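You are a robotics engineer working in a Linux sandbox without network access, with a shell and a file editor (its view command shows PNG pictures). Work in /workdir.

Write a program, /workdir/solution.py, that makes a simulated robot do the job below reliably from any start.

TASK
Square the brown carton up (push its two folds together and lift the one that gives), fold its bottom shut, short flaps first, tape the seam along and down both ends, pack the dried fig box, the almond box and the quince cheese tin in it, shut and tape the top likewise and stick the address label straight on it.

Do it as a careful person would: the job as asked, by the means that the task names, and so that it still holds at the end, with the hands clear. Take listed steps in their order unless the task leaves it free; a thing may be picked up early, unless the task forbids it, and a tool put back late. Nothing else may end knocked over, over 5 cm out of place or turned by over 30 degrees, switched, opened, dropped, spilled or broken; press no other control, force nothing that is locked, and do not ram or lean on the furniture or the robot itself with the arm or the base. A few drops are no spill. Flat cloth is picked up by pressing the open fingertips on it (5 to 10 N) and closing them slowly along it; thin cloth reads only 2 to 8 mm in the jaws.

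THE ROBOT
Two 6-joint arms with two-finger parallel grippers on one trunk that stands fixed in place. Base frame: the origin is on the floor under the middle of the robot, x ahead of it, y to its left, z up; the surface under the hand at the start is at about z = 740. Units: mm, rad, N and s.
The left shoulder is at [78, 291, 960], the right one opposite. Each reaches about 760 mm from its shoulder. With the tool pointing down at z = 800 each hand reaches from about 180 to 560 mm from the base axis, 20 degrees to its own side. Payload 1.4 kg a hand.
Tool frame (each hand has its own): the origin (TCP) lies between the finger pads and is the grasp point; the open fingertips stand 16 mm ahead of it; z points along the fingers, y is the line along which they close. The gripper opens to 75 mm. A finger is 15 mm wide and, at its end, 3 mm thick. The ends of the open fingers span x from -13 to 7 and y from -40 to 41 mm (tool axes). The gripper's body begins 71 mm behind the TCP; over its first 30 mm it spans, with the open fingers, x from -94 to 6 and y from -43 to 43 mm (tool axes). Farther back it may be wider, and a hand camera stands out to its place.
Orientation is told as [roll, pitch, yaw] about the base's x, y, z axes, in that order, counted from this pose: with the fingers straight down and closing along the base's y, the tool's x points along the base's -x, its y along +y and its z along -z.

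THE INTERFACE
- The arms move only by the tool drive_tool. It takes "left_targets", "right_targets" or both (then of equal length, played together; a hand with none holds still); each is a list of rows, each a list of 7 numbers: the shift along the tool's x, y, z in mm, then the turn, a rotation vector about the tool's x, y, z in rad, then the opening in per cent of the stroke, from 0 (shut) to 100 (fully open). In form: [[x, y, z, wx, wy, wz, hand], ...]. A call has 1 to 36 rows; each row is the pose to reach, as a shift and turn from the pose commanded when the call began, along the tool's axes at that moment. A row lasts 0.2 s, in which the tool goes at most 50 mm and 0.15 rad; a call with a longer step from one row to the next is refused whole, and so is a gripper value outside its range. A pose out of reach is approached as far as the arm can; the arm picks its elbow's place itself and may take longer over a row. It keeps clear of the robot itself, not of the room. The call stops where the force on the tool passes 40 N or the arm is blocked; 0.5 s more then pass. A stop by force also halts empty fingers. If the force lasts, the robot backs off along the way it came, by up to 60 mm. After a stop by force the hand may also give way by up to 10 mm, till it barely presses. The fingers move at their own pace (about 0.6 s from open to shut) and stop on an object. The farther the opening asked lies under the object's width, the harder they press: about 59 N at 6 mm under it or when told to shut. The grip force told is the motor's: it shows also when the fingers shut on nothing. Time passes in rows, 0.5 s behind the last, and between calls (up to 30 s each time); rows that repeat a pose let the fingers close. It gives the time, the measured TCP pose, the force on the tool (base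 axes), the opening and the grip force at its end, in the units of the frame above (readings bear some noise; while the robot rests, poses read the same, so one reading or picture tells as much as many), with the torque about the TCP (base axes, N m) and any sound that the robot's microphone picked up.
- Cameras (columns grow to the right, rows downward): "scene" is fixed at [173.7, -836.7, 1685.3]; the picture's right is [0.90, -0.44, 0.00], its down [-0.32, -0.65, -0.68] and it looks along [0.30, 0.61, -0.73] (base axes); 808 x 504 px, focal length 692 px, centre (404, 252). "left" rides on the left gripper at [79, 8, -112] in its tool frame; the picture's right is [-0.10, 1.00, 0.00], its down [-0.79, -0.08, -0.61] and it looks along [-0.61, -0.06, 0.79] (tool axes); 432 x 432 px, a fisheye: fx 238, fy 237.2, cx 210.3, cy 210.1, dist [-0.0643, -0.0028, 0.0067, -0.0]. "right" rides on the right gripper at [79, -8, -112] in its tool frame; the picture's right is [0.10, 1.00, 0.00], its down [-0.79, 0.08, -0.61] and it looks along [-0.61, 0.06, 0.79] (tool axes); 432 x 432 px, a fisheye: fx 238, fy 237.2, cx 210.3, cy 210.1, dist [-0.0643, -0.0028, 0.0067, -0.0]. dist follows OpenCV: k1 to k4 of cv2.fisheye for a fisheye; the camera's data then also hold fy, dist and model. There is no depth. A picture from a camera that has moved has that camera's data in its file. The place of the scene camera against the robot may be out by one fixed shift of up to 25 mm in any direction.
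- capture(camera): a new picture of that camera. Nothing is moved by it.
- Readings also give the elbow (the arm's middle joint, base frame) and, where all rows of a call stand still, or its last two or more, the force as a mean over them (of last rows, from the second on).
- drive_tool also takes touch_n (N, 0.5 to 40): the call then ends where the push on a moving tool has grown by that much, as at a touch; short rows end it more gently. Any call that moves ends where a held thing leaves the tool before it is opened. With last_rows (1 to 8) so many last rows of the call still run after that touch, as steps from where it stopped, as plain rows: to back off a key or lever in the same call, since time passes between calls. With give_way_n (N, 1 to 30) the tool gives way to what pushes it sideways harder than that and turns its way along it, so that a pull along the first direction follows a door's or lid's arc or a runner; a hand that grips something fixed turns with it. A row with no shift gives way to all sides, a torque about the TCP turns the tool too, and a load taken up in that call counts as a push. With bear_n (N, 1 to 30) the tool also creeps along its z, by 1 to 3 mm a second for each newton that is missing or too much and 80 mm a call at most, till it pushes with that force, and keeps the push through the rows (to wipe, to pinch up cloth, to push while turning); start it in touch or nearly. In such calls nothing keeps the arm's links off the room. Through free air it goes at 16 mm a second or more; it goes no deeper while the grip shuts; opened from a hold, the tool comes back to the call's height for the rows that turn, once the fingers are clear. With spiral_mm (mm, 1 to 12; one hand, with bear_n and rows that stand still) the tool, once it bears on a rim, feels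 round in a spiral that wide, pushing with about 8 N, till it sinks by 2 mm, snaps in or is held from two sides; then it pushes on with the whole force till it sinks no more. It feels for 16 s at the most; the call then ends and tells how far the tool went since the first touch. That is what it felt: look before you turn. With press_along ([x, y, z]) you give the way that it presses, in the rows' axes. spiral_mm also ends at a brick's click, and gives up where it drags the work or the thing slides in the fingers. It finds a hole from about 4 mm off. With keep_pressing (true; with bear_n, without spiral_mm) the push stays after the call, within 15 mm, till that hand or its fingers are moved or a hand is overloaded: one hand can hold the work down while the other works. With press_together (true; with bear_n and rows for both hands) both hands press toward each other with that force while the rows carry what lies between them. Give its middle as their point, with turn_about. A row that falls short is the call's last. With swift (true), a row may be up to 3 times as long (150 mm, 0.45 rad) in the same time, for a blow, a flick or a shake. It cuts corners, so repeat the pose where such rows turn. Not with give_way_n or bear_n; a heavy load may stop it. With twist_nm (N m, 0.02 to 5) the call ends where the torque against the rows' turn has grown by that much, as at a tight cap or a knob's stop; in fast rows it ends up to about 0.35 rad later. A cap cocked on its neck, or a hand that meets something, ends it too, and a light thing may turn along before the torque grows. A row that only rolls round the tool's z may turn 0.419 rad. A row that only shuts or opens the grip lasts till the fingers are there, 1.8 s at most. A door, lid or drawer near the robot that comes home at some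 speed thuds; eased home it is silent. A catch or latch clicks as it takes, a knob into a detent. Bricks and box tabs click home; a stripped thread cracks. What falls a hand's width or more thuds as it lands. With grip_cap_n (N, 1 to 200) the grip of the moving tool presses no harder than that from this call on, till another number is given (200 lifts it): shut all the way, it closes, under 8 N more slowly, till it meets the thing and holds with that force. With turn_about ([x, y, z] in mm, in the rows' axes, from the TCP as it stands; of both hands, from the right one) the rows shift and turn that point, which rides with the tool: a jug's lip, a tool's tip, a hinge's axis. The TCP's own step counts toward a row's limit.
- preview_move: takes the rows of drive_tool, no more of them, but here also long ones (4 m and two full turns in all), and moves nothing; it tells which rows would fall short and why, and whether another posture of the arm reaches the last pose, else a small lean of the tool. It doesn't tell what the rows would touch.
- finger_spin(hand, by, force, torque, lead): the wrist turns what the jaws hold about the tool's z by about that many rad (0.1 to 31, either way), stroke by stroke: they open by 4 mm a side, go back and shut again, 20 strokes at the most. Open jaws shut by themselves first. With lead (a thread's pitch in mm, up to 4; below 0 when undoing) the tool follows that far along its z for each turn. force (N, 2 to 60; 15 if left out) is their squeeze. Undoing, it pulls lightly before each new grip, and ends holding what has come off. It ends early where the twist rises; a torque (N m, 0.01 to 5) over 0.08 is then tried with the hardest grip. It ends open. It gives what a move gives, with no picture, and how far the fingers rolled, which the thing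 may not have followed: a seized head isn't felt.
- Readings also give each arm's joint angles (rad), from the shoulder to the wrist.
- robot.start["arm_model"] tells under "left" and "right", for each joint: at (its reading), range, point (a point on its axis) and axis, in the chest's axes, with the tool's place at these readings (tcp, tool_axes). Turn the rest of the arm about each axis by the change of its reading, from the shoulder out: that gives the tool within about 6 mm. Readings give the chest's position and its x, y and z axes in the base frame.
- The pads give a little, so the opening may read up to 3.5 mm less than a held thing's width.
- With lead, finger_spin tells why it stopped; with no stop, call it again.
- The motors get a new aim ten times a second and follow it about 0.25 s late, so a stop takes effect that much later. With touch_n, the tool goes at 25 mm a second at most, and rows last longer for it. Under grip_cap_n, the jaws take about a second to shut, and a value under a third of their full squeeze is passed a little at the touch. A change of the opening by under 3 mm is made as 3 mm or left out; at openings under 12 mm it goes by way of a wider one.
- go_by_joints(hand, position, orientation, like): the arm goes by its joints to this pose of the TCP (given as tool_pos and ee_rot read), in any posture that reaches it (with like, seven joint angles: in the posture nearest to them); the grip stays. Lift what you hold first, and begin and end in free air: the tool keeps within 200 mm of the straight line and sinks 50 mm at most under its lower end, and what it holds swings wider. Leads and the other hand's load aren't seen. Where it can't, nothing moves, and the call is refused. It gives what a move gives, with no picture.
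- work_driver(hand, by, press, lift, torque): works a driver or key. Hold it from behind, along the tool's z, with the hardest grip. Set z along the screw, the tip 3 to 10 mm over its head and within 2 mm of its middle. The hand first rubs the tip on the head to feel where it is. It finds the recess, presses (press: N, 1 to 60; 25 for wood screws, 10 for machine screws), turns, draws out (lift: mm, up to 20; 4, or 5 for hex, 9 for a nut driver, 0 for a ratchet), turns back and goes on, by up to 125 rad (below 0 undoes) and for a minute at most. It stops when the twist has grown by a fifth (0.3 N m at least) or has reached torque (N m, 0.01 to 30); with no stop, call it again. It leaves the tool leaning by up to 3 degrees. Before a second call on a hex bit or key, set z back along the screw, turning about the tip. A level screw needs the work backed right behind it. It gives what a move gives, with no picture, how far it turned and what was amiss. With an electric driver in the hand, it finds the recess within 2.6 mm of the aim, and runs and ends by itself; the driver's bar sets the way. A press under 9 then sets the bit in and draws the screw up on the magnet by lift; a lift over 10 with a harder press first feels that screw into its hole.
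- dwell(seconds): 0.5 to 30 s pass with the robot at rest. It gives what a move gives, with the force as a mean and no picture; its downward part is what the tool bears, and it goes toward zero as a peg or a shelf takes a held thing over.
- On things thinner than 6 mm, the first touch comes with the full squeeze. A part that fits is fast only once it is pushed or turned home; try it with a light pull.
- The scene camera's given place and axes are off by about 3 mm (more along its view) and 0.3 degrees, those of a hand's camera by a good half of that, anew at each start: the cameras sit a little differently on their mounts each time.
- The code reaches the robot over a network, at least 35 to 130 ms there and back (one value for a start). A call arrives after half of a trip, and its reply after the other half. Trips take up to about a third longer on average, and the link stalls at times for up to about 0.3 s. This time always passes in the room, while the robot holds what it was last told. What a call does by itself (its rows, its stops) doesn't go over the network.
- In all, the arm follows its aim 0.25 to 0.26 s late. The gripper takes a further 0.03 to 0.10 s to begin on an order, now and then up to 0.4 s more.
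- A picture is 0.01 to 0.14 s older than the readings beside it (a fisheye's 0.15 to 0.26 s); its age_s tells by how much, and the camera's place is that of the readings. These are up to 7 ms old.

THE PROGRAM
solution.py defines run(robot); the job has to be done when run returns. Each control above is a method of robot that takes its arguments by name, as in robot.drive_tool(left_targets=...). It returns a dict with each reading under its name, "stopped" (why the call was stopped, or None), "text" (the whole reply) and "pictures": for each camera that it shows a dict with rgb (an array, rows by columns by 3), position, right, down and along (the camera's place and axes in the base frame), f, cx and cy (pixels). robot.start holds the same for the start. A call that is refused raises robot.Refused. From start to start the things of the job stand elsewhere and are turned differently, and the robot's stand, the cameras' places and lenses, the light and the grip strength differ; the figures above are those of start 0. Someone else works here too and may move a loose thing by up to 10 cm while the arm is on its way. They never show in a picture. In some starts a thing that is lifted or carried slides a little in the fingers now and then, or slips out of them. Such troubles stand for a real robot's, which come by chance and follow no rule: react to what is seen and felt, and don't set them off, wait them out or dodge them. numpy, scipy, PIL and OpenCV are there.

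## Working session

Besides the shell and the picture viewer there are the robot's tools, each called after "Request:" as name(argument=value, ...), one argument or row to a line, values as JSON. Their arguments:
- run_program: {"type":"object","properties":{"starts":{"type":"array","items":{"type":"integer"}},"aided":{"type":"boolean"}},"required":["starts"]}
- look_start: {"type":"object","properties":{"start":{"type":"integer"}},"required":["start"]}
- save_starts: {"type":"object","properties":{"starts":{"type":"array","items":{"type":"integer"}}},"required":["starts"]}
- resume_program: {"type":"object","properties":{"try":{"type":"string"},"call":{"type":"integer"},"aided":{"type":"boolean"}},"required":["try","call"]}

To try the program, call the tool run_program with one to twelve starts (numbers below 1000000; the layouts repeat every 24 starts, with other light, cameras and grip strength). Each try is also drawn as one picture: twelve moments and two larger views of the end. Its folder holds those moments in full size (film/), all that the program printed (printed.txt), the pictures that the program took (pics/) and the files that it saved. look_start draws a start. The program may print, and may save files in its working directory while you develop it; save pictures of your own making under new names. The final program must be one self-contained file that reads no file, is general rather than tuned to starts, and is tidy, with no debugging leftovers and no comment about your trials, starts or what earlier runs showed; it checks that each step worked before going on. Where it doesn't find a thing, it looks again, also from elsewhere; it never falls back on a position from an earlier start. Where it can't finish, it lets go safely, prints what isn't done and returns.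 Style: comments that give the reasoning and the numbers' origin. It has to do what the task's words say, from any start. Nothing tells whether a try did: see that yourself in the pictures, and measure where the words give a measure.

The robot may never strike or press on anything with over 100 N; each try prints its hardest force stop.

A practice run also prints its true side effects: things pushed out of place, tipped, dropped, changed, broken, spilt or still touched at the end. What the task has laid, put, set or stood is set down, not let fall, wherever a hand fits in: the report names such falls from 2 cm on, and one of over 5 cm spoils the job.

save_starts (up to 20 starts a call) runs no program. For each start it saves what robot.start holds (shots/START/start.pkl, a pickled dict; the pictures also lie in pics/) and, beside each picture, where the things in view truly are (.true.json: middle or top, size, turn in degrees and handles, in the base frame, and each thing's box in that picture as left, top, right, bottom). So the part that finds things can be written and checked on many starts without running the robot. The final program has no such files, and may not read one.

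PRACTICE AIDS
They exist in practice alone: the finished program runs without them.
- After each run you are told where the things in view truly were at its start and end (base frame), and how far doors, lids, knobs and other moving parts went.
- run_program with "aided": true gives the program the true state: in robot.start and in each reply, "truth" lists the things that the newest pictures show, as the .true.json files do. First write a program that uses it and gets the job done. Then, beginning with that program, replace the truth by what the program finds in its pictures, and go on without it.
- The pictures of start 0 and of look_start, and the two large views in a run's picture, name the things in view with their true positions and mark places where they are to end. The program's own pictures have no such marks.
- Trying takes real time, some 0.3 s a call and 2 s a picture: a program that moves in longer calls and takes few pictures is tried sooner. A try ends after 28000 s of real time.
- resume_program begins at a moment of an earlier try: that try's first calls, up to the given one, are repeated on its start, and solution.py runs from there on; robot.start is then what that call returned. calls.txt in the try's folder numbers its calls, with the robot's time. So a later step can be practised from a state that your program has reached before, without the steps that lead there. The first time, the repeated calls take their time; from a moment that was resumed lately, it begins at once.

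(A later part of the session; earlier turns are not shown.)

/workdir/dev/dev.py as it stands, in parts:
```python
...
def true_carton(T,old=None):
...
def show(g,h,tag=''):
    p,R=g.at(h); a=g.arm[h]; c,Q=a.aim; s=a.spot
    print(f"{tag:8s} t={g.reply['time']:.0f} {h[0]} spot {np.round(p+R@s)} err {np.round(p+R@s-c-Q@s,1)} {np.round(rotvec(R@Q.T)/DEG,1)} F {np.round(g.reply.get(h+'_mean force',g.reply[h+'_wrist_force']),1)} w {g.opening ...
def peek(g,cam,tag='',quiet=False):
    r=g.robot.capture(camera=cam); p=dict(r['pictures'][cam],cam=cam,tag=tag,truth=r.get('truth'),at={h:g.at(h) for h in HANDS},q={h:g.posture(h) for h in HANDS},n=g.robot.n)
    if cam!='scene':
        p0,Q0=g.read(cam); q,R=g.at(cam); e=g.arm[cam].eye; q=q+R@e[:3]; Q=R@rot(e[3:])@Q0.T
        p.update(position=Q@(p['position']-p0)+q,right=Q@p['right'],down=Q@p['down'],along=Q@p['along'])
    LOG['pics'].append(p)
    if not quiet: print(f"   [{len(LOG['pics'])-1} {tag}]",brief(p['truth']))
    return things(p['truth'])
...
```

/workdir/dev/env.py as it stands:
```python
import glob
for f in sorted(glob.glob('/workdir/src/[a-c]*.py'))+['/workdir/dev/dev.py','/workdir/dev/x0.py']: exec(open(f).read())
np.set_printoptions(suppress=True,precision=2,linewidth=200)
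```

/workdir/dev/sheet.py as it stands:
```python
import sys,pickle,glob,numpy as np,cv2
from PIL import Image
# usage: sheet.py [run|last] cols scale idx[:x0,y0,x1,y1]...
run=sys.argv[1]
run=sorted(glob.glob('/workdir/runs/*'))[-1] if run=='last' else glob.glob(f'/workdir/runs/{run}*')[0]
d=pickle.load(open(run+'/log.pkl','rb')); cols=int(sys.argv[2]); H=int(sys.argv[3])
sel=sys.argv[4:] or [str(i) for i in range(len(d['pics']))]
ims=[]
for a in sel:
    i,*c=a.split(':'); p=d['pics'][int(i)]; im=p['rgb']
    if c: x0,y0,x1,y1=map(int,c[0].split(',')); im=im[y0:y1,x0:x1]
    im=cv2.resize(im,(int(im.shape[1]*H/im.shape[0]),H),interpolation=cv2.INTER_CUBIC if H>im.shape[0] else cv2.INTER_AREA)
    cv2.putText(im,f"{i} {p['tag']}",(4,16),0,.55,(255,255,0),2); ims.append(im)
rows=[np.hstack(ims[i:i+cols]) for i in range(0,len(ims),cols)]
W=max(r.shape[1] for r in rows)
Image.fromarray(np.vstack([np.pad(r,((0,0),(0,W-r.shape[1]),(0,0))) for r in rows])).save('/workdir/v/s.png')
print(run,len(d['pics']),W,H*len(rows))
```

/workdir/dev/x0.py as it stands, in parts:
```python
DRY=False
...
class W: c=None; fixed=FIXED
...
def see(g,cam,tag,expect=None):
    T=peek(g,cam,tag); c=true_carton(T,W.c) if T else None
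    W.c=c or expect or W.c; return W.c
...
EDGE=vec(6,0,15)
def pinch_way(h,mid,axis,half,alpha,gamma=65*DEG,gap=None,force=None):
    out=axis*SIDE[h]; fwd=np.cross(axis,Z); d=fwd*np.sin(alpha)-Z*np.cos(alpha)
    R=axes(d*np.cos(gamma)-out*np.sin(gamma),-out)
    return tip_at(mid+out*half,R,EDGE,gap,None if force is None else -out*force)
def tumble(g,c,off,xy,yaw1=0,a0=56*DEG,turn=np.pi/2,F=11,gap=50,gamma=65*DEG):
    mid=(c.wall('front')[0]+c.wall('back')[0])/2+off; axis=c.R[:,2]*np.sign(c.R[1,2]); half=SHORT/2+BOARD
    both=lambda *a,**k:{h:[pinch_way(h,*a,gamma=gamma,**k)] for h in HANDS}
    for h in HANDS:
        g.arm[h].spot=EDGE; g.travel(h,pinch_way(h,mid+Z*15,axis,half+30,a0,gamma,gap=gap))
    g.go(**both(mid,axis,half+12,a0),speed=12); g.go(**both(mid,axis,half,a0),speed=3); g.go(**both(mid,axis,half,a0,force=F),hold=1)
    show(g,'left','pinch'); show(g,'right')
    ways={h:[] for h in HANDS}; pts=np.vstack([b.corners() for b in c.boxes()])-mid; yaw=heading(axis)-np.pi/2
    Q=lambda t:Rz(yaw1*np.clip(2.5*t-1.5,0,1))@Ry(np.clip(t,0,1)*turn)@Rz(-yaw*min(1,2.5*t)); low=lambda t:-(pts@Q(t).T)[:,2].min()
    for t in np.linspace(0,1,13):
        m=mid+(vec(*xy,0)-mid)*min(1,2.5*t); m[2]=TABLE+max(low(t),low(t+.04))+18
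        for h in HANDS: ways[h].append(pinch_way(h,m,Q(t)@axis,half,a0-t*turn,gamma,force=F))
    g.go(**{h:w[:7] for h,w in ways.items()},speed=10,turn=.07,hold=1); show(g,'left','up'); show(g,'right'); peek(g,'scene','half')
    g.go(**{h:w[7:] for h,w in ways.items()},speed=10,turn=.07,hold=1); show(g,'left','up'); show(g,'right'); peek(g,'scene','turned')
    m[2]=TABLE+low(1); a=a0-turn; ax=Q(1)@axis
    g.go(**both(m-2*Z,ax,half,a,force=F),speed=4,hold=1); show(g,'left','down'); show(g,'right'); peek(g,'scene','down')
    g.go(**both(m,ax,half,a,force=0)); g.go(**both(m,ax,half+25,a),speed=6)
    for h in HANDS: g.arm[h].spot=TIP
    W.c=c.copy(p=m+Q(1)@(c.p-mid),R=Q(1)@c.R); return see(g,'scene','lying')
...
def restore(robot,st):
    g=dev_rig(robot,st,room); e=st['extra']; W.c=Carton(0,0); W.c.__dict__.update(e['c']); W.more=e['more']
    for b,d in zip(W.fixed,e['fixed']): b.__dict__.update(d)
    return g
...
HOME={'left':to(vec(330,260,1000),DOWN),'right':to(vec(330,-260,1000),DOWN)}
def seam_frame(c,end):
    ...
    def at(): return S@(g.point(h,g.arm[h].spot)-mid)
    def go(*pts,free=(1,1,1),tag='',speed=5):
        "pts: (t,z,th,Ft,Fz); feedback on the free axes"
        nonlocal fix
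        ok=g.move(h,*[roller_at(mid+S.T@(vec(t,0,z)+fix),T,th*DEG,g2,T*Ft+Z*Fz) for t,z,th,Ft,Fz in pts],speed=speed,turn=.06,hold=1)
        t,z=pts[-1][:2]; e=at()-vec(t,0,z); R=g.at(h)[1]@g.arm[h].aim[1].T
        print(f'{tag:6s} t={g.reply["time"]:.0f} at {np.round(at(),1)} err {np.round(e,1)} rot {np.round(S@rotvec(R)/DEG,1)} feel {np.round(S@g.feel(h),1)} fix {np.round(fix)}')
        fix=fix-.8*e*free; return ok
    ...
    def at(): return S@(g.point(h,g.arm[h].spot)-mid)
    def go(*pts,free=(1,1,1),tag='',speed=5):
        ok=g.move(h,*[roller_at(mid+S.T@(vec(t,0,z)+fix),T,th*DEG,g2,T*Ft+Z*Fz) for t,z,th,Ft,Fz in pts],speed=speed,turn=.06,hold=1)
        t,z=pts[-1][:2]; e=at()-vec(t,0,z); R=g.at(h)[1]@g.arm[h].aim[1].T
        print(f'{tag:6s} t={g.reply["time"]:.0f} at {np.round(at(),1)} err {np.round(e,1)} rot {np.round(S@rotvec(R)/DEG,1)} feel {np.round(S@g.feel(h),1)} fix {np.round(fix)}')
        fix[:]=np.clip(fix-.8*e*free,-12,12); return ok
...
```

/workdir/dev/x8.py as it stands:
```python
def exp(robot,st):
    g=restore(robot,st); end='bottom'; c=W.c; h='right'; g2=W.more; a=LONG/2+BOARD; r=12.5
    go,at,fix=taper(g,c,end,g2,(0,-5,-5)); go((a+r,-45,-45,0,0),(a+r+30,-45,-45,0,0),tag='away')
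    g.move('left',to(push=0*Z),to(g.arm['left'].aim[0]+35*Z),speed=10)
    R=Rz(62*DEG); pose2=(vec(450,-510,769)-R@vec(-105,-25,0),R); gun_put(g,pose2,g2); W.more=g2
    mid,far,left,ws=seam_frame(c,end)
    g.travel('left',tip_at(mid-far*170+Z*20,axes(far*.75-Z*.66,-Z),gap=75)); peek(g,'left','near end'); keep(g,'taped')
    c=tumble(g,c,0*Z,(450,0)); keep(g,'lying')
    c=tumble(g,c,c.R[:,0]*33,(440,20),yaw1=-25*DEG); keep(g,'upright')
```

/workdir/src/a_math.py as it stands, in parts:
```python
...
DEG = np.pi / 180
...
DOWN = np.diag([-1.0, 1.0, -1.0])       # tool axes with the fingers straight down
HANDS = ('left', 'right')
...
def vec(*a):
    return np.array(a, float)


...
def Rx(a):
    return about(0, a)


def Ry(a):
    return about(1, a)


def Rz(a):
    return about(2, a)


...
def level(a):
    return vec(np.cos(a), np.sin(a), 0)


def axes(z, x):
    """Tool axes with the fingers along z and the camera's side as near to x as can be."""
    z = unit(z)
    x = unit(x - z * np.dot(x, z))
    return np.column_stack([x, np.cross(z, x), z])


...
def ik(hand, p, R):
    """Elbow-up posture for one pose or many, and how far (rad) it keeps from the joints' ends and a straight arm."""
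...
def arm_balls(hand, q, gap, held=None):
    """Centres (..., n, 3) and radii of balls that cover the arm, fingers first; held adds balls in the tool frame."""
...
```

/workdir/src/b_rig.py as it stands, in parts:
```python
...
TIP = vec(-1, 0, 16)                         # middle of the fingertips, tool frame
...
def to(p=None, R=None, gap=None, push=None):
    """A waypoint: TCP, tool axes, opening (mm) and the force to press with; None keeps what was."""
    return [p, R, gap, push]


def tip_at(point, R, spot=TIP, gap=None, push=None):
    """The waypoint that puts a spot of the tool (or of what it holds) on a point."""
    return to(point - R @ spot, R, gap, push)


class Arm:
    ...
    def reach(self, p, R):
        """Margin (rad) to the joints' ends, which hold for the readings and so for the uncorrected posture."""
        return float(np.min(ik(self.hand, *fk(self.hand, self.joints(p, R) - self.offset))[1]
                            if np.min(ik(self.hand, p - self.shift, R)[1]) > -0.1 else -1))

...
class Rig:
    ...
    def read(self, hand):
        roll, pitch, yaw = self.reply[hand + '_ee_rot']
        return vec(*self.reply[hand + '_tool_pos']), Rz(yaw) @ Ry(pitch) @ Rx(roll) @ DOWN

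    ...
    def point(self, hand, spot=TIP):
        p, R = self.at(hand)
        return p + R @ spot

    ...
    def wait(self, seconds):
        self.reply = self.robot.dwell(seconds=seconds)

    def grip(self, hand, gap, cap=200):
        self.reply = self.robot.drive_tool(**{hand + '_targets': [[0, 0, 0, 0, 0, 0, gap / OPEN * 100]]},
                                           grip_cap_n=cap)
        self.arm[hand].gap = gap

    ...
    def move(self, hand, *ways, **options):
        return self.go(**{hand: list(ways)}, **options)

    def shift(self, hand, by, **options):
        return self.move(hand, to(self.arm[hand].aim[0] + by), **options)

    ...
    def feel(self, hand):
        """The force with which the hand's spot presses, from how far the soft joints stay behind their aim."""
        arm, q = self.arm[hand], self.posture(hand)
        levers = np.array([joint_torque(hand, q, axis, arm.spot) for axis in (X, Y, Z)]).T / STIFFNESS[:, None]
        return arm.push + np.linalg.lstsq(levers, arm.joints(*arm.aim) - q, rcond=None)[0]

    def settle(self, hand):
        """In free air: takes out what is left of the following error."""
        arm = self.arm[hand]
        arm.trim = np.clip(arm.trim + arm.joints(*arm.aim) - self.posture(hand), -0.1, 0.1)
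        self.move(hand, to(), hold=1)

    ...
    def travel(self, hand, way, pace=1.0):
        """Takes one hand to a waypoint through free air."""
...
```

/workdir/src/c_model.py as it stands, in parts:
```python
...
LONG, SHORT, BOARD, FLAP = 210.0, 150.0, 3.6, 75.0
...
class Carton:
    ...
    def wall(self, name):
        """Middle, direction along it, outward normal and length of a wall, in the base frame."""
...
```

```bash
cd /workdir && cat > /tmp/s.py <<'E'
exec(open('dev/env.py').read())
from itertools import product
def m(x,y,z,al,ga,yaw,half=78.6,flip=1):
    out=[];cl=[]
    for h in HANDS:
        w=pinch_way(h,vec(x,y,z),level(np.pi/2+yaw*DEG),half,al*DEG,ga*DEG); q,mm=ik(h,w[0],w[1]); c,r=arm_balls(h,q,50); out.append(mm); cl.append((c[:,2]-r).min()-740)
    return min(out),min(cl)
for ga in (65,):
  for x in (380,440,500):
    for z in (835,870,930):
      for yaw in (0,-20):
        best=[max((m(x,y,z,al,ga,yaw) for y in ((0,) if yaw==0 else (0,40,80))),key=lambda t:t[0]) for al in (110,90,70,50,30,10,-10,-30)]
        print(ga,x,z,yaw,' '.join(f'{a:5.2f}/{b:3.0f}' for a,b in best))
E
python3 /tmp/s.py
```

```text
65 380 835 0 -0.73/ 24 -0.42/ 46 -0.03/ 31  0.33/ 22  0.28/ 21  0.24/ 27  0.22/ 27  0.22/ 21
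65 380 835 -20 -1.02/ -3 -0.63/  2 -0.41/ 31 -0.18/ 22 -0.20/ 21 -0.40/ 27 -0.60/ 27 -0.80/ 21
65 380 870 0 -0.66/ 59 -0.32/ 81  0.09/ 66  0.33/ 57  0.28/ 56  0.24/ 62  0.22/ 62  0.22/ 56
65 380 870 -20 -0.95/ 32 -0.62/ 37 -0.28/ 66 -0.08/ 57 -0.20/ 56 -0.40/ 62 -0.60/ 62 -0.80/ 56
65 380 930 0 -0.48/119 -0.08/141  0.36/126  0.33/117  0.28/116  0.24/122  0.22/122  0.22/116
65 380 930 -20 -0.69/ 92 -0.32/141 -0.01/126  0.02/117 -0.20/116 -0.40/122 -0.60/122 -0.80/116
65 440 835 0 -0.50/ 23 -0.18/ 46  0.20/ 31  0.35/ 22  0.31/ 21  0.27/ 27  0.26/ 27  0.23/ 21
65 440 835 -20 -0.73/ -6 -0.39/ 46 -0.17/ 31  0.00/ 22 -0.16/ 21 -0.36/ 27 -0.55/ 27 -0.73/ 21
65 440 870 0 -0.44/ 58 -0.09/ 81  0.30/ 66  0.35/ 57  0.31/ 56  0.27/ 62  0.26/ 62  0.23/ 56
65 440 870 -20 -0.65/ 29 -0.30/ 81 -0.06/ 66  0.04/ 57 -0.16/ 56 -0.36/ 62 -0.55/ 62 -0.73/ 56
65 440 930 0 -0.28/118  0.09/141  0.36/126  0.35/117  0.31/116  0.27/122  0.26/122  0.23/116
65 440 930 -20 -0.45/ 89 -0.12/141  0.04/126  0.04/117 -0.16/116 -0.36/122 -0.55/122 -0.73/115
65 500 835 0 -0.28/ 23  0.04/ 46  0.35/ 31  0.33/ 22  0.31/ 21  0.29/ 27  0.26/ 27  0.23/ 21
65 500 835 -20 -0.48/ -8 -0.18/ 46 -0.01/ 31  0.06/ 22 -0.14/ 21 -0.43/ 27 -0.70/ 27 -0.95/ 21
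65 500 870 0 -0.23/ 58  0.11/ 81  0.35/ 66  0.33/ 57  0.31/ 56  0.29/ 62  0.26/ 62  0.23/ 56
65 500 870 -20 -0.41/ 27 -0.14/ 81  0.04/ 66  0.06/ 57 -0.14/ 56 -0.42/ 61 -0.69/ 62 -0.93/ 56
65 500 930 0 -0.10/118  0.26/141  0.35/126  0.33/117  0.31/116  0.29/122  0.26/122  0.15/116
65 500 930 -20 -0.26/ 87 -0.00/141  0.04/126  0.06/117 -0.14/116 -0.47/119 -0.73/116 -0.94/111
```

```bash
cd /workdir && sed -i 's/c=tumble(g,c,0\*Z,(450,0))/c=tumble(g,c,0*Z,(470,0),a0=62*DEG)/; s/c=tumble(g,c,c.R\[:,0\]\*33,(440,20),yaw1=-25\*DEG)/c=tumble(g,c,c.R[:,0]*33,(460,0),a0=62*DEG)/' dev/x8.py && sed -i 's/Rz(-yaw\*min(1,2.5\*t)); low/Rz(-yaw*min(1,5*t)); low/' dev/x0.py && dev/B dev/x8.py 042 cut | grep -v "^[a-z0-9-]* *t="
```

```text
   !! t=18 apart 373 reach {'r': 0.51} obst {'r': 9}
   !! t=22 apart 386 reach {'r': 0.42} obst {'r': -31}
== mark taped call 10 t=27
Traceback (most recent call last):
  File "/workdir/dev/fake.py", line 34, in <module>
    spy=ns['Spy'](Fake()); ns['exp'](spy,pickle.loads(ns['ST']) if ns['ST'] else None)
                           ~~~~~~~~~^^^^^^^^^^^^^^^^^^^^^^^^^^^^^^^^^^^^^^^^^^^^^^^^^^
  File "<string>", line 893, in exp
  File "<string>", line 680, in tumble
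  File "<string>", line 481, in travel
GiveUp: the left arm cannot reach [480. 150. 887.]resume 042_start6 call 203
```

```bash
cd /workdir && sed -i 's/(470,0),a0=62\*DEG/(470,0),a0=54*DEG/' dev/x8.py && dev/B dev/x8.py 042 cut | grep -v "^[a-z0-9-]* *t="
```

```text
   !! t=18 apart 373 reach {'r': 0.51} obst {'r': 9}
   !! t=22 apart 386 reach {'r': 0.42} obst {'r': -31}
== mark taped call 10 t=27
   !! t=27 apart 361 reach {'l': 0.07} obst {'l': 24}
   !! t=36 apart 181 reach {'l': 0.07, 'r': 0.11} obst {'l': 25, 'r': 118}
   !! t=37 apart 157 reach {'l': 0.07, 'r': 0.1} obst {'l': 25, 'r': 119}
   !! t=38 apart 157 reach {'l': 0.07, 'r': 0.1} obst {'l': 27, 'r': 123}
   !! t=40 apart 157 reach {'l': 0.07, 'r': 0.1} obst {'l': 32, 'r': 99}
   !! t=48 apart 157 reach {'l': 0.21, 'r': 0.17} obst {'l': 5, 'r': 27}
   !! t=49 apart 157 reach {'l': 0.21, 'r': 0.19} obst {'l': 6, 'r': 27}
   !! t=51 apart 167 reach {'l': 0.21, 'r': 0.06} obst {'l': 6, 'r': 13}
== mark lying call 20 t=53
   !! t=72 apart 157 reach {'l': 0.22, 'r': 0.2} obst {'l': 4, 'r': 15}
   !! t=74 apart 157 reach {'l': 0.22, 'r': 0.2} obst {'l': 4, 'r': 16}
   !! t=76 apart 167 reach {'l': 0.22, 'r': 0.21} obst {'l': 5, 'r': 0}
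== mark upright call 30 t=77resume 042_start6 call 203
```

Request:
resume_program(
  try="042_start6",
  call=203,
  aided=true,
)

```text
start 6: the program ran to its end; ended at 473 s after 39 calls; force stops 0; side effects: none; picture: runs/043_start6/film.png
truly, at the start (base frame, mm): dried fig box middle [353.0, 113.0, 758.0], turned -84.0 degrees; brown carton inside top [440.0, -55.0, 818.0], turned -90.0 degrees; almond box middle [417.0, 288.0, 757.0], turned -80.0 degrees; quince cheese tin middle [385.0, -385.0, 762.0], turned -90.0 degrees; address label middle [595.0, 200.0, 815.0], turned -90.0 degrees; brown carton back bottom flap middle [396.0, -205.0, 751.0], turned to 0.0 degrees (shut 90.0, open 0.0); brown carton right bottom flap middle [400.0, -235.0, 744.0], turned to -0.0 degrees (shut 90.0, open 0.0); brown carton back wall middle [490.0, -205.0, 751.0], turned to 178.0 degrees (shut 90.0, open 0.0); brown carton front bottom flap middle [396.0, -55.0, 742.0], turned to 0.0 degrees (shut 90.0, open 0.0); brown carton right wall middle [490.0, -235.0, 744.0], turned to 2.0 degrees (shut 90.0, open 0.0); brown carton left bottom flap middle [400.0, -25.0, 748.0], turned to 0.0 degrees (shut 90.0, open 0.0); brown carton left wall middle [490.0, -25.0, 748.0], turned to 2.0 degrees (shut 90.0, open 0.0); brown carton back top flap middle [584.0, -205.0, 751.0], turned to 0.0 degrees (shut 90.0, open 0.0); brown carton right top flap middle [580.0, -235.0, 744.0], turned to -0.0 degrees (shut 90.0, open 0.0); label feeder middle [621.0, 200.0, 777.0], turned -90.0 degrees; brown carton front top flap middle [584.0, -55.0, 742.0], turned to 0.0 degrees (shut 90.0, open 0.0)
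truly, at the end (base frame, mm): brown carton middle [444.0, -78.0, 871.0], turned 1.0 degrees; dried fig box middle [418.0, 396.0, 758.0], turned 10.0 degrees; brown carton inside top [443.0, -1.0, 921.0], turned 1.0 degrees; almond box middle [417.0, 288.0, 757.0], turned -80.0 degrees; quince cheese tin middle [385.0, -386.0, 762.0], turned -91.0 degrees; address label middle [595.0, 200.0, 815.0], turned -90.0 degrees; brown carton back wall middle [448.0, 75.0, 871.0], turned to 92.6 degrees (shut 90.0, open 0.0); brown carton front top flap middle [444.0, -77.0, 778.0], turned to 1.3 degrees (shut 90.0, open 0.0); brown carton back top flap middle [448.0, 75.0, 778.0], turned to 0.8 degrees (shut 90.0, open 0.0); brown carton back bottom flap middle [448.0, 37.0, 927.0], turned to 90.1 degrees (shut 90.0, open 0.0); brown carton front bottom flap middle [443.0, -40.0, 927.0], turned to 90.1 degrees (shut 90.0, open 0.0); brown carton right bottom flap middle [514.0, 1.0, 921.0], turned to 92.6 degrees (shut 90.0, open 0.0); brown carton right wall middle [553.0, 0.0, 871.0], turned to 87.4 degrees (shut 90.0, open 0.0); brown carton left bottom flap middle [377.0, -4.0, 923.0], turned to 89.8 degrees (shut 90.0, open 0.0); brown carton right top flap middle [552.0, 0.0, 782.0], turned to 0.7 degrees (shut 90.0, open 0.0); brown carton left wall middle [339.0, -3.0, 871.0], turned to 87.4 degrees (shut 90.0, open 0.0)
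truly, parts that move: brown carton back bottom flap turns from 90 (shut) to 0 (open) degrees: 0 at the start, 0 to 90.4 on the way, 90.1 at the end; brown carton right bottom flap turns from 90 (shut) to 0 (open) degrees: -0 at the start, -0 to 93.4 on the way, 92.6 at the end; brown carton back wall turns from 90 (shut) to 0 (open) degrees: 178 at the start, 92.6 to 178 on the way, 92.6 at the end; brown carton front bottom flap turns from 90 (shut) to 0 (open) degrees: 0 at the start, 0 to 90.3 on the way, 90.1 at the end; brown carton right wall turns from 90 (shut) to 0 (open) degrees: 2 at the start, 2 to 87.4 on the way, 87.4 at the end; brown carton left bottom flap turns from 90 (shut) to 0 (open) degrees: 0 at the start, 0 to 90.7 on the way, 89.8 at the end; brown carton left wall turns from 90 (shut) to 0 (open) degrees: 2 at the start, 2 to 87.4 on the way, 87.4 at the end; brown carton back top flap turns from 90 (shut) to 0 (open) degrees: 0 at the start, 0 to 1.6 on the way, 0.8 at the end
```

```bash
cd /workdir && dev/L 150 | tail -70; python3 dev/sheet.py last 4 260 0 1:100,0,620,340 2:100,0,620,340 4:100,0,620,340 5:100,0,620,340 6:100,0,620,340 8:100,0,620,340
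```

```text
away   t=391 at [147.9  -2.  -47.8] err [-3.2 -2.  -2.8] rot [-0.2 -0.5 -0.2] feel [ 1.6 -1.7  1.3] fix [ 0. -5. -5.]
   [0 near end] bB=90 fB=90 lB=91 rB=93 bT=1 fT=1 lT=0 bw=93 lw=87 c=[438  33 871] x[-0. -0. -1.] y[-0.95  0.32  0.  ]
== mark taped call 214 t=417
pinch    t=432 l spot [464. 106. 869.] err [-1.6 -0.1 -2.2] [-0.   0.6  0.1] F [ 3.7  9.  -1.9] w 50.0
         t=432 r spot [416. -44. 861.] err [  0.8  -1.4 -10.7] [-0.6  1.3 -0.5] F [ -6.8 -11.5   3.4] w 49.8
up       t=436 l spot [467.  74. 939.] err [-2.6 -4.3 12.2] [-2.5 -1.  -1.3] F [-4.7  8.7  1.5] w 50.0
         t=436 r spot [468. -77. 909.] err [ -2.2   2.  -17.9] [-2.8  1.6  0.1] F [-3.5 -7.  -0.9] w 49.8
   [1 half] bB=90 fB=90 lB=90 rB=93 bT=1 fT=0 lT=0 bw=93 lw=87 c=[443   4 883] x[-0.    0.18 -0.98] y[-1.   -0.02 -0.  ]
up       t=440 l spot [475.  74. 885.] err [ 5.3 -4.7 14.6] [-2.6 -1.7  0.4] F [-4.5  5.6  1.9] w 50.0
         t=440 r spot [459. -75. 857.] err [-10.9   3.3 -13.4] [-1.9  0.9  1.9] F [-7.4 -7.1 -0.9] w 49.8
   [2 turned] bB=90 fB=90 lB=90 rB=93 bT=1 fT=1 lT=0 bw=93 lw=87 c=[450  -2 883] x[ 0.02  0.18 -0.98] y[-0.99  0.13  0.  ]
down     t=442 l spot [476.  74. 864.] err [ 6.3 -4.3 14.5] [-2.7 -1.6  0.6] F [-4.4  6.2  3.8] w 50.0
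         t=442 r spot [460. -75. 838.] err [-10.1   3.5 -12.2] [-1.9  1.3  2.2] F [-5.9 -6.4  0.6] w 49.8
   [3 down] bB=90 fB=90 lB=90 rB=93 bT=1 fT=1 lT=0 bw=93 lw=87 c=[448  -4 882] x[ 0.02  0.16 -0.99] y[-0.99  0.12  0.  ]
   [4 lying] bB=90 fB=90 lB=90 rB=93 bT=1 fT=1 lT=0 bw=93 lw=87 c=[441  -2 871] x[-0.  0. -1.] y[-1.  0.  0.]
== mark lying call 228 t=445
pinch    t=460 l spot [446.  76. 839.] err [ 1.  -0.4  1. ] [-0.1 -0.4  0.1] F [-2.3 11.4  3.5] w 50.0
         t=460 r spot [444. -82. 831.] err [ 0.4 -0.8 -6.8] [-0.   1.1 -0.1] F [ -1.8 -11.6   2.5] w 49.8
up       t=463 l spot [459.  77. 909.] err [-1.2 -2.   4.7] [-0.8 -0.6 -0.6] F [-4.2  8.4  1.2] w 50.0
         t=463 r spot [458. -77. 894.] err [ -2.    1.7 -10.5] [-1.2  0.8  0.1] F [-3.6 -8.6  0.4] w 49.8
   [5 half] bB=90 fB=90 lB=90 bT=1 fT=1 lT=0 bw=93 lw=87 c=[513   0 910] x[-0.59  0.04 -0.81] y[-0.81 -0.05  0.59]
up       t=467 l spot [462.  75. 878.] err [ 1.7 -3.1  7.5] [-1.4 -1.3 -0.1] F [-4.3  6.4  2.3] w 50.0
         t=467 r spot [454. -75. 862.] err [-6.4  3.2 -8.5] [-1.3  1.1  1.3] F [-5.7 -5.7  0.6] w 49.8
   [6 turned] bB=90 fB=90 lB=90 bT=1 fT=2 lT=0 bw=93 lw=87 c=[496  -9 912] x[-0.47  0.13 -0.87] y[-0.88  0.    0.47]
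down     t=469 l spot [465.  77. 859.] err [ 5.4 -1.9  9. ] [-1.4 -2.   0.2] F [-1.4  8.   2. ] w 50.0
         t=469 r spot [460. -75. 851.] err [-0.3  3.4  1.1] [ 0.6 -0.7  0.9] F [-4.4 -6.4  2.1] w 49.8
   [7 down] bB=90 fB=90 lB=90 bT=1 fT=3 lT=0 bw=93 lw=87 c=[484  -5 907] x[-0.42  0.08 -0.9 ] y[-0.91 -0.01  0.42]
   [8 lying] bB=90 fB=90 lB=90 rB=93 bT=1 fT=1 lT=0 bw=93 lw=87 c=[442  -1 871] x[-0.  0. -1.] y[-1.   -0.02  0.  ]
== mark upright call 242 t=472
/workdir/runs/043_start6 9 1451 520
```

View /workdir/v/s.png

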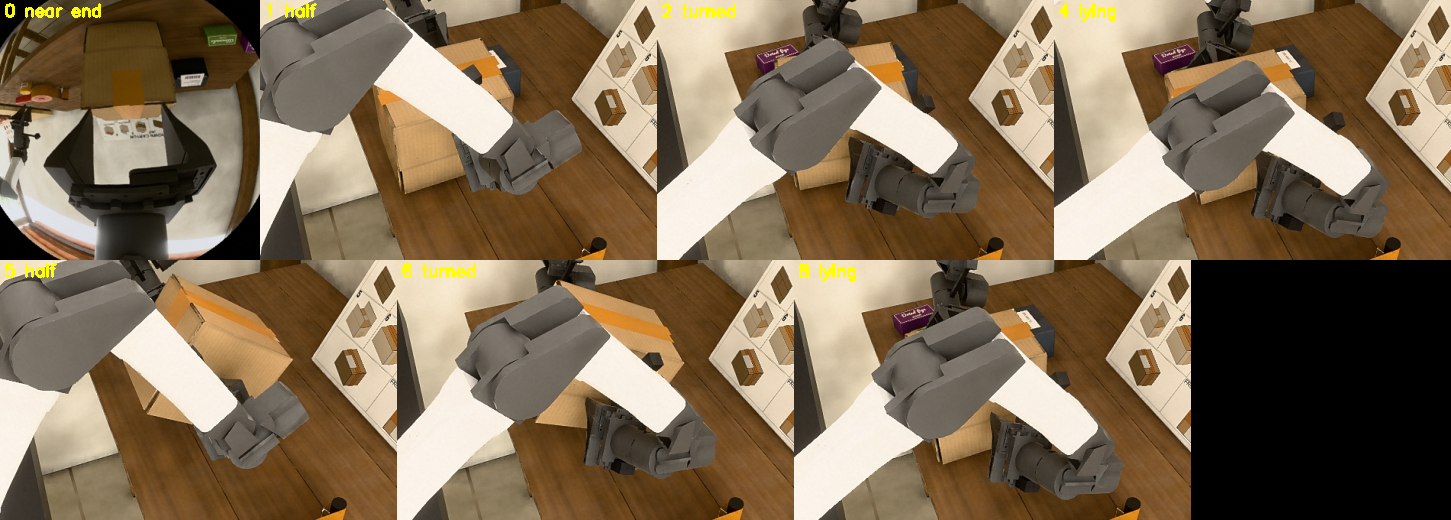

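```bash
cd /workdir
cat > dev/x8.py <<'E'
def exp(robot,st):
    g=restore(robot,st); end='bottom'; c=W.c; h='left'
    g.travel('right',HOME['right']); sgn=1
    for ax,lean,gap in (('y',12,50),('y',19,50),('y',25,50),('y',32,50),('y',-12,50),('y',-22,50),('y',-32,50),('x',15,0),('x',28,0)):
        mid,far,left,ws=seam_frame(c,end); best=None
        for yaw in range(-180,180,10):
            R=Rz(yaw*DEG)@DOWN@(Ry(-lean*DEG) if ax=='y' else Rx(lean*DEG)); ends=np.array([(x,y,16) for x in(6,-10) for y in(-gap/2-3,gap/2+3)])@R.T
            p=mid-R@vec(-2,0,16); p[2]=mid[2]-ends[:,2].min(); m=g.arm[h].reach(p+20*Z,R)
            if best is None or m>best[0]: best=m,p,R,yaw
        m,p,R,yaw=best; g.arm[h].spot=vec(6 if lean>0 else -10,0,16)
        g.travel(h,to(p+20*Z,R,gap)); g.move(h,to(p),to(push=-7*Z),speed=7); g.shift(h,Y*30*sgn,speed=6); q=g.point(h); g.move(h,to(push=0*Z),to(g.arm[h].aim[0]+20*Z),speed=10)
        old=c.p; c=see(g,h,'') if not DRY else c; print(ax,lean,'yaw',yaw,'margin',round(m,2),'camz',R[2,0].round(2),'carton moved',np.round(c.p-old),'tip moved',np.round(q-p-R@TIP)); sgn=-np.sign(c.p[1]) or 1
    mid,far,left,ws=seam_frame(c,end)
    for lam in (45,38):
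        R=axes(-Z*np.cos(lam*DEG)-left*np.sin(lam*DEG),-far); E=mid+left*(SHORT/2+BOARD); gap=50; l=lam*DEG
        P=(E-Z*gap*np.sin(l)+E-left*gap*np.cos(l))/2; g.arm[h].spot=TIP
        g.travel(h,tip_at(P-R[:,2]*30,R,gap=62)); g.move(h,tip_at(P,R),speed=7,hold=1); g.grip(h,0,20); show(g,h,'corner'); g.shift(h,30*Z,speed=6,hold=2); show(g,h,'corner'); peek(g,'scene','lift')
        g.shift(h,-30*Z,speed=6); g.grip(h,62); g.shift(h,-R[:,2]*30); c=see(g,h,'');  mid,far,left,ws=seam_frame(c,end)
E
dev/B dev/x8.py 043 upright | grep -v "^[a-z0-9-]* *t="
```

```text
   !! t=0 apart 207 reach {'r': 0.06} obst {'r': 29}
Traceback (most recent call last):
  File "/workdir/dev/fake.py", line 34, in <module>
    spy=ns['Spy'](Fake()); ns['exp'](spy,pickle.loads(ns['ST']) if ns['ST'] else None)
                           ~~~~~~~~~^^^^^^^^^^^^^^^^^^^^^^^^^^^^^^^^^^^^^^^^^^^^^^^^^^
  File "<string>", line 896, in exp
  File "<string>", line 481, in travel
GiveUp: the left arm cannot reach [442.   2. 965.]resume 043_start6 call 242
```

```bash
cd /workdir && sed -i 's/        m,p,R,yaw=best; /        m,p,R,yaw=best\n        if m<.06: print("no reach",ax,lean); continue\n        /' dev/x8.py && dev/B dev/x8.py 043 upright | grep -v "^[a-z0-9-]* *t="
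```

```text
   !! t=0 apart 207 reach {'r': 0.06} obst {'r': 29}
no reach y 12
y 19 yaw -40 margin 0.42 camz -0.33 carton moved [0. 0. 0.] tip moved [-11.  40. -22.]
y 25 yaw -40 margin 0.63 camz -0.42 carton moved [0. 0. 0.] tip moved [-16.  43. -25.]
y 32 yaw -40 margin 0.85 camz -0.53 carton moved [0. 0. 0.] tip moved [-21.  47. -30.]
   !! t=31 apart 101 reach {'l': 0.11} obst {'l': 191}
y -12 yaw -150 margin 0.11 camz 0.21 carton moved [0. 0. 0.] tip moved [-13.  34. -24.]
y -22 yaw -150 margin 0.22 camz 0.37 carton moved [0. 0. 0.] tip moved [-14.  33. -27.]
y -32 yaw -150 margin 0.31 camz 0.53 carton moved [0. 0. 0.] tip moved [-15.  33. -31.]
x 15 yaw 50 margin 0.45 camz 0.0 carton moved [0. 0. 0.] tip moved [-13.  47. -26.]
x 28 yaw 40 margin 0.77 camz 0.0 carton moved [0. 0. 0.] tip moved [-18.  50. -32.]resume 043_start6 call 242
```

Request:
resume_program(
  try="043_start6",
  call=242,
  aided=true,
)

```text
start 6: the program ran to its end; ended at 583 s after 63 calls; force stops 0; side effects: none; picture: runs/044_start6/film.png
truly, at the start (base frame, mm): dried fig box middle [353.0, 113.0, 758.0], turned -84.0 degrees; brown carton inside top [440.0, -55.0, 818.0], turned -90.0 degrees; almond box middle [417.0, 288.0, 757.0], turned -80.0 degrees; quince cheese tin middle [385.0, -385.0, 762.0], turned -90.0 degrees; address label middle [595.0, 200.0, 815.0], turned -90.0 degrees; brown carton back bottom flap middle [396.0, -205.0, 751.0], turned to 0.0 degrees (shut 90.0, open 0.0); brown carton right bottom flap middle [400.0, -235.0, 744.0], turned to -0.0 degrees (shut 90.0, open 0.0); brown carton back wall middle [490.0, -205.0, 751.0], turned to 178.0 degrees (shut 90.0, open 0.0); brown carton front bottom flap middle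 [396.0, -55.0, 742.0], turned to 0.0 degrees (shut 90.0, open 0.0); brown carton right wall middle [490.0, -235.0, 744.0], turned to 2.0 degrees (shut 90.0, open 0.0); brown carton left bottom flap middle [400.0, -25.0, 748.0], turned to 0.0 degrees (shut 90.0, open 0.0); brown carton left wall middle [490.0, -25.0, 748.0], turned to 2.0 degrees (shut 90.0, open 0.0); brown carton back top flap middle [584.0, -205.0, 751.0], turned to 0.0 degrees (shut 90.0, open 0.0); brown carton right top flap middle [580.0, -235.0, 744.0], turned to -0.0 degrees (shut 90.0, open 0.0); label feeder middle [621.0, 200.0, 777.0], turned -90.0 degrees; brown carton front top flap middle [584.0, -55.0, 742.0], turned to 0.0 degrees (shut 90.0, open 0.0)
truly, at the end (base frame, mm): brown carton middle [450.0, -144.0, 871.0], turned 1.0 degrees; dried fig box middle [418.0, 396.0, 758.0], turned 10.0 degrees; brown carton inside top [449.0, -68.0, 921.0], turned 1.0 degrees; almond box middle [417.0, 288.0, 757.0], turned -80.0 degrees; quince cheese tin middle [385.0, -386.0, 762.0], turned -91.0 degrees; address label middle [595.0, 200.0, 815.0], turned -90.0 degrees; brown carton back bottom flap middle [456.0, -29.0, 927.0], turned to 90.0 degrees (shut 90.0, open 0.0); brown carton back wall middle [455.0, 9.0, 871.0], turned to 92.6 degrees (shut 90.0, open 0.0); brown carton right bottom flap middle [521.0, -65.0, 922.0], turned to 92.5 degrees (shut 90.0, open 0.0); brown carton left bottom flap middle [384.0, -70.0, 923.0], turned to 89.8 degrees (shut 90.0, open 0.0); brown carton front bottom flap middle [450.0, -106.0, 927.0], turned to 90.1 degrees (shut 90.0, open 0.0); brown carton left wall middle [346.0, -68.0, 871.0], turned to 87.4 degrees (shut 90.0, open 0.0);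 brown carton right wall middle [560.0, -66.0, 871.0], turned to 87.4 degrees (shut 90.0, open 0.0); brown carton back top flap middle [455.0, 10.0, 778.0], turned to -1.2 degrees (shut 90.0, open 0.0); brown carton right top flap middle [559.0, -66.0, 782.0], turned to 0.7 degrees (shut 90.0, open 0.0); brown carton left top flap middle [346.0, -68.0, 782.0], turned to 0.0 degrees (shut 90.0, open 0.0)
truly, parts that move: brown carton back bottom flap turns from 90 (shut) to 0 (open) degrees: 0 at the start, 0 to 90.4 on the way, 90 at the end; brown carton right bottom flap turns from 90 (shut) to 0 (open) degrees: -0 at the start, -0 to 93.4 on the way, 92.5 at the end; brown carton back wall turns from 90 (shut) to 0 (open) degrees: 178 at the start, 92.6 to 178 on the way, 92.6 at the end; brown carton front bottom flap turns from 90 (shut) to 0 (open) degrees: 0 at the start, 0 to 90.2 on the way, 90.1 at the end; brown carton right wall turns from 90 (shut) to 0 (open) degrees: 2 at the start, 2 to 87.4 on the way, 87.4 at the end; brown carton left bottom flap turns from 90 (shut) to 0 (open) degrees: 0 at the start, 0 to 90.7 on the way, 89.8 at the end; brown carton left wall turns from 90 (shut) to 0 (open) degrees: 2 at the start, 2 to 87.4 on the way, 87.4 at the end; brown carton back top flap turns from 90 (shut) to 0 (open) degrees: 0 at the start, -1.2 to 9.1 on the way, -1.2 at the end
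```

```bash
cd /workdir && dev/L 150 | tail -70 | grep -v "^   \[[0-7] "
```

```text
no reach y 12
y 19 yaw -40 margin 0.42 camz -0.33 carton moved [ 2. 15.  0.] tip moved [-1. 19. -2.]
y 25 yaw -40 margin 0.64 camz -0.42 carton moved [  2. -17.   0.] tip moved [ -3. -17.  -3.]
y 32 yaw -40 margin 0.84 camz -0.53 carton moved [-0. 13.  0.] tip moved [-1. 20. -2.]
y -12 yaw -150 margin 0.15 camz 0.21 carton moved [ 0. -8. -0.] tip moved [ -1. -18.  -3.]
y -22 yaw -150 margin 0.23 camz 0.37 carton moved [  0. -13.  -0.] tip moved [ -3. -17.  -4.]
y -32 yaw -150 margin 0.26 camz 0.53 carton moved [ 1. 18.  0.] tip moved [-2. 20. -4.]
x 15 yaw 50 margin 0.45 camz 0.0 carton moved [-0. -6. -0.] tip moved [ -1. -13.  -5.]
x 28 yaw 40 margin 0.77 camz 0.0 carton moved [  3. -23.   0.] tip moved [ -3. -15.  -6.]
   STOP #290 stopped in row 1 (left hand): the held thing left the tool; the commanded pose is now the measured one
corner   t=562 l spot [454.  37. 918.] err [ 1.5 -1.   6.6] [-1.3 -0.   0.6] F [0.9 1.  2.8] w 0.2
corner   t=564 l spot [456.  39. 952.] err [ 3.2  0.2 10.9] [-1.2 -0.4  0.8] F [ 1.4 -0.  -1.8] w 0.2
   [8 lift] bB=90 fB=90 lB=90 rB=92 fT=1 lT=0 rT=1 rw=87 c=[449 -48 871] x[ 0.  0. -1.] y[-1. -0. -0.]
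   [9 ] bB=90 fB=90 lB=90 rB=92 bT=-1 lT=0 rT=1 rw=87 c=[449 -48 871] x[ 0. -0. -1.] y[-1. -0. -0.]
corner   t=576 l spot [455.  10. 928.] err [ 3.  -0.2 15.2] [-1.7 -0.8  0.5] F [-0.8  1.   1.1] w 0.0
corner   t=578 l spot [455.  11. 955.] err [ 2.8  0.2 11.4] [-1.5 -0.5  0.6] F [ 0.9 -0.2 -2.2] w 0.0
   [10 lift] bB=90 fB=90 lB=90 rB=92 bT=-1 lT=0 rT=1 rw=87 c=[449 -67 871] x[ 0. -0. -1.] y[-1.   -0.01 -0.  ]
   [11 ] bB=90 fB=90 lB=90 rB=92 bT=-1 lT=0 rT=1 rw=87 c=[449 -67 871] x[ 0.  0. -1.] y[-1.   -0.01 -0.  ]
```

```bash
cd /workdir
cat > dev/x8.py <<'E'
def exp(robot,st):
    g=restore(robot,st); c=W.c; F=7; gap=70; gamma=68*DEG; a0=55*DEG
    mid=(c.wall('front')[0]+c.wall('back')[0])/2; axis=c.R[:,2]*np.sign(c.R[1,2]); half=SHORT/2+BOARD
    both=lambda *a,**k:{h:[pinch_way(h,*a,gamma=gamma,**k)] for h in HANDS}
    def tell(tag):
        show(g,'left',tag); show(g,'right'); T=peek(g,'scene',tag); k=true_carton(T) if T else None
        if k:
            for h in HANDS:
                p,R=g.at(h); print('      ',h,'tips in carton',[np.round((p+R@vec(6,y,16)-k.p)@k.R,1) for y in(-gap/2-1.5,gap/2+1.5)],'feel',g.feel(h))
    for h in HANDS:
        g.arm[h].spot=EDGE; g.travel(h,pinch_way(h,mid,axis,half+25,a0,gamma,gap=gap)); g.settle(h)
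    g.go(**both(mid,axis,half,a0),speed=5); g.go(**both(mid,axis,half,a0,force=F),hold=1); tell('pinch')
    m=mid+Z*50; g.go(**both(m,axis,half,a0),speed=8); tell('lift'); g.wait(4); tell('wait')
    for a in (40,20,0,-20):
        g.go(**both(m,axis,half,a*DEG),turn=.06); tell(f'a{a}')
E
dev/B dev/x8.py 043 upright | grep -v "^[a-z0-9-]* *t="
```

```text
resume 043_start6 call 242
```

Request:
resume_program(
  try="043_start6",
  call=242,
  aided=true,
)

```text
start 6: the program ran to its end; ended at 502 s after 19 calls; force stops 0; side effects: parcel is still touched; parcel back is still touched; picture: runs/045_start6/film.png
truly, at the start (base frame, mm): dried fig box middle [353.0, 113.0, 758.0], turned -84.0 degrees; brown carton inside top [440.0, -55.0, 818.0], turned -90.0 degrees; almond box middle [417.0, 288.0, 757.0], turned -80.0 degrees; quince cheese tin middle [385.0, -385.0, 762.0], turned -90.0 degrees; address label middle [595.0, 200.0, 815.0], turned -90.0 degrees; brown carton back bottom flap middle [396.0, -205.0, 751.0], turned to 0.0 degrees (shut 90.0, open 0.0); brown carton right bottom flap middle [400.0, -235.0, 744.0], turned to -0.0 degrees (shut 90.0, open 0.0); brown carton back wall middle [490.0, -205.0, 751.0], turned to 178.0 degrees (shut 90.0, open 0.0); brown carton front bottom flap middle [396.0, -55.0, 742.0], turned to 0.0 degrees (shut 90.0, open 0.0); brown carton right wall middle [490.0, -235.0, 744.0], turned to 2.0 degrees (shut 90.0, open 0.0); brown carton left bottom flap middle [400.0, -25.0, 748.0], turned to 0.0 degrees (shut 90.0, open 0.0); brown carton left wall middle [490.0, -25.0, 748.0], turned to 2.0 degrees (shut 90.0, open 0.0); brown carton back top flap middle [584.0, -205.0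, 751.0], turned to 0.0 degrees (shut 90.0, open 0.0); brown carton right top flap middle [580.0, -235.0, 744.0], turned to -0.0 degrees (shut 90.0, open 0.0); label feeder middle [621.0, 200.0, 777.0], turned -90.0 degrees; brown carton front top flap middle [584.0, -55.0, 742.0], turned to 0.0 degrees (shut 90.0, open 0.0)
truly, at the end (base frame, mm): brown carton middle [412.0, -78.0, 871.0], turned 1.0 degrees; brown carton inside top [410.0, -2.0, 921.0], turned 1.0 degrees; quince cheese tin middle [385.0, -386.0, 762.0], turned -91.0 degrees; address label middle [595.0, 200.0, 815.0], turned -90.0 degrees; brown carton back wall middle [415.0, 75.0, 871.0], turned to 92.6 degrees (shut 90.0, open 0.0); brown carton back bottom flap middle [416.0, 37.0, 927.0], turned to 90.0 degrees (shut 90.0, open 0.0); brown carton front bottom flap middle [411.0, -40.0, 927.0], turned to 90.1 degrees (shut 90.0, open 0.0); brown carton right bottom flap middle [482.0, 2.0, 922.0], turned to 92.5 degrees (shut 90.0, open 0.0); brown carton right wall middle [520.0, 1.0, 871.0], turned to 87.4 degrees (shut 90.0, open 0.0); brown carton left bottom flap middle [345.0, -5.0, 923.0], turned to 89.8 degrees (shut 90.0, open 0.0); brown carton back top flap middle [415.0, 75.0, 778.0], turned to 0.6 degrees (shut 90.0, open 0.0); brown carton front top flap middle [412.0, -77.0, 778.0], turned to 1.2 degrees (shut 90.0, open 0.0); brown carton left wall middle [306.0, -4.0, 871.0], turned to 87.4 degrees (shut 90.0, open 0.0); brown carton right top flap middle [520.0, 1.0, 782.0], turned to 0.7 degrees (shut 90.0, open 0.0); brown carton left top flap middle [306.0, -4.0, 782.0], turned to 0.0 degrees (shut 90.0, open 0.0); label feeder middle [621.0, 200.0, 777.0], turned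 -90.0 degrees
truly, parts that move: brown carton back bottom flap turns from 90 (shut) to 0 (open) degrees: 0 at the start, 0 to 90.1 on the way, 90 at the end; brown carton right bottom flap turns from 90 (shut) to 0 (open) degrees: -0 at the start, -0 to 92.6 on the way, 92.5 at the end; brown carton back wall turns from 90 (shut) to 0 (open) degrees: 178 at the start, 92.6 to 178 on the way, 92.6 at the end; brown carton front bottom flap turns from 90 (shut) to 0 (open) degrees: 0 at the start, 0 to 90.1 on the way, 90.1 at the end; brown carton right wall turns from 90 (shut) to 0 (open) degrees: 2 at the start, 2 to 87.4 on the way, 87.4 at the end; brown carton left bottom flap turns from 90 (shut) to 0 (open) degrees: 0 at the start, 0 to 89.8 on the way, 89.8 at the end; brown carton left wall turns from 90 (shut) to 0 (open) degrees: 2 at the start, 2 to 87.4 on the way, 87.4 at the end; brown carton back top flap turns from 90 (shut) to 0 (open) degrees: 0 at the start, 0 to 0.7 on the way, 0.6 at the end
```

```bash
cd /workdir && dev/L 150 | tail -70 | sed 's/array//g; s/bB.*rw=87//; s/bB.*lw=87//'
```

```text
pinch    t=486 l spot [444.  79. 869.] err [-1.   1.4 -1.9] [-0.2  0.  -0.1] F [-2.4  9.1  2.6] w 70.0
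         t=486 r spot [448. -80. 872.] err [ 0.9 -0.2  1.1] [0.1 0.4 0. ] F [ 0.7 -9.2  0.9] w 69.7
   [0 pinch]  c=[446  -2 871] x[ 0.  0. -1.] y[-1.   -0.01 -0.  ]
       left tips in carton [([-27.7, -19.4,  79.5]), ([32.1, 22.5, 79. ])] feel [ 0.19 -7.86 -0.86]
       right tips in carton [([ 29. ,  19.6, -77.8]), ([-30.5, -22.7, -77.5])] feel [0.19 7.3  0.28]
lift     t=489 l spot [445.  79. 915.] err [ 0.3  1.6 -6.1] [0.1 0.9 0.2] F [ 3.2  7.2 -6.1] w 70.0
         t=489 r spot [448. -80. 919.] err [ 1.1 -0.1 -2.5] [-0.4  1.1 -0.2] F [ 1.7 -7.2 -2.5] w 69.8
   [1 lift]  c=[446  -2 917] x[-0.01 -0.01 -1.  ] y[-1.   -0.01  0.01]
       left tips in carton [([-28.7, -20.7,  79.4]), ([30.9, 21.5, 79.5])] feel [ 0.38 -7.8   0.45]
       right tips in carton [([ 28.3,  19.5, -77.8]), ([-31.2, -22.9, -77.6])] feel [0.62 7.39 1.87]
wait     t=493 l spot [445.  79. 915.] err [ 0.2  1.5 -6. ] [0.1 0.9 0.2] F [ 2.1  7.6 -3.7] w 70.1
         t=493 r spot [448. -80. 919.] err [ 1.1 -0.  -2.4] [-0.4  1.1 -0.2] F [ 2.3 -7.4 -3. ] w 69.8
   [2 wait]  c=[446  -2 917] x[-0.01 -0.01 -1.  ] y[-1.   -0.01  0.01]
       left tips in carton [([-28.7, -20.7,  79.3]), ([30.9, 21.6, 79.4])] feel [ 0.36 -7.74  0.44]
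       right tips in carton [([ 28.4,  19.4, -77.7]), ([-31. , -23. , -77.5])] feel [0.6  7.33 1.86]
a40      t=495 l spot [446.  79. 915.] err [ 1.5  1.5 -6.5] [0.3 0.  0.4] F [-0.8  7.9 -2.9] w 70.1
         t=495 r spot [448. -80. 920.] err [ 0.5  0.4 -1.5] [-0.5  0.1 -0.2] F [-2.8 -8.8 -0.8] w 69.8
   [3 a40]  c=[446  -1 918] x[-0.25 -0.02 -0.97] y[-0.97  0.01  0.25]
       left tips in carton [([-28.6, -20.9,  79.1]), ([30.9, 21.3, 79.1])] feel [-0.46 -7.   -0.05]
       right tips in carton [([ 29.5,  19.6, -77.4]), ([-29.9, -22.8, -77.4])] feel [-0.05  6.78  0.79]
a20      t=497 l spot [446.  78. 921.] err [ 1.7  1.  -0.2] [-0.1 -1.4 -0.1] F [-4.   7.4  1.8] w 70.0
         t=497 r spot [447. -79. 924.] err [-0.3  1.1  2.6] [-0.1 -0.5  0.1] F [-3.9 -6.6  0.3] w 69.8
   [4 a20]  c=[410  -2 871] x[ 0. -0. -1.] y[-1.   -0.02 -0.  ]
       left tips in carton [([-62.7, -71.7,  78. ]), ([-36.1,  -3.8,  78.1])] feel [-0.62 -6.86 -0.59]
       right tips in carton [([-39.2,  -1.5, -77.2]), ([-64.8, -69.9, -77. ])] feel [-0.08  6.63  0.12]
a0       t=499 l spot [447.  78. 921.] err [ 2.5  0.7 -0.1] [-0.3 -0.8 -0.1] F [-4.8  4.8  0.7] w 70.0
         t=499 r spot [446. -78. 926.] err [-1.4  2.1  5.1] [ 0.3 -0.5  0.3] F [-4.7 -4.1  0.2] w 69.8
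   [5 a0]  c=[410  -1 871] x[-0.  0. -1.] y[-1.   -0.02  0.  ]
       left tips in carton [([-49.9, -75.1,  77.7]), ([-48.9,  -2.1,  77.8])] feel [ 0.09 -7.26 -0.3 ]
       right tips in carton [([-54.3,   1.8, -76.3]), ([-55. , -71.2, -75.9])] feel [ 0.03  6.3  -0.25]
a-20     t=501 l spot [448.  78. 919.] err [ 3.   0.8 -2.7] [0.3 0.2 0.2] F [ 0.3  3.6 -0.7] w 70.0
         t=501 r spot [446. -77. 926.] err [-0.7  2.9  4.8] [-0.2  0.3  0.6] F [-7.  -3.2  0.7] w 69.8
   [6 a-20]  c=[410  -1 871] x[ 0.  0. -1.] y[-1.   -0.02 -0.  ]
       left tips in carton [([-34.2, -73.7,  77.5]), ([-59.5,  -5.2,  77.6])] feel [-0.39 -7.16  0.34]
       right tips in carton [([-67. ,  -0.3, -75.6]), ([-41.7, -68.8, -75.5])] feel [ 2.26  7.25 -0.47]
```

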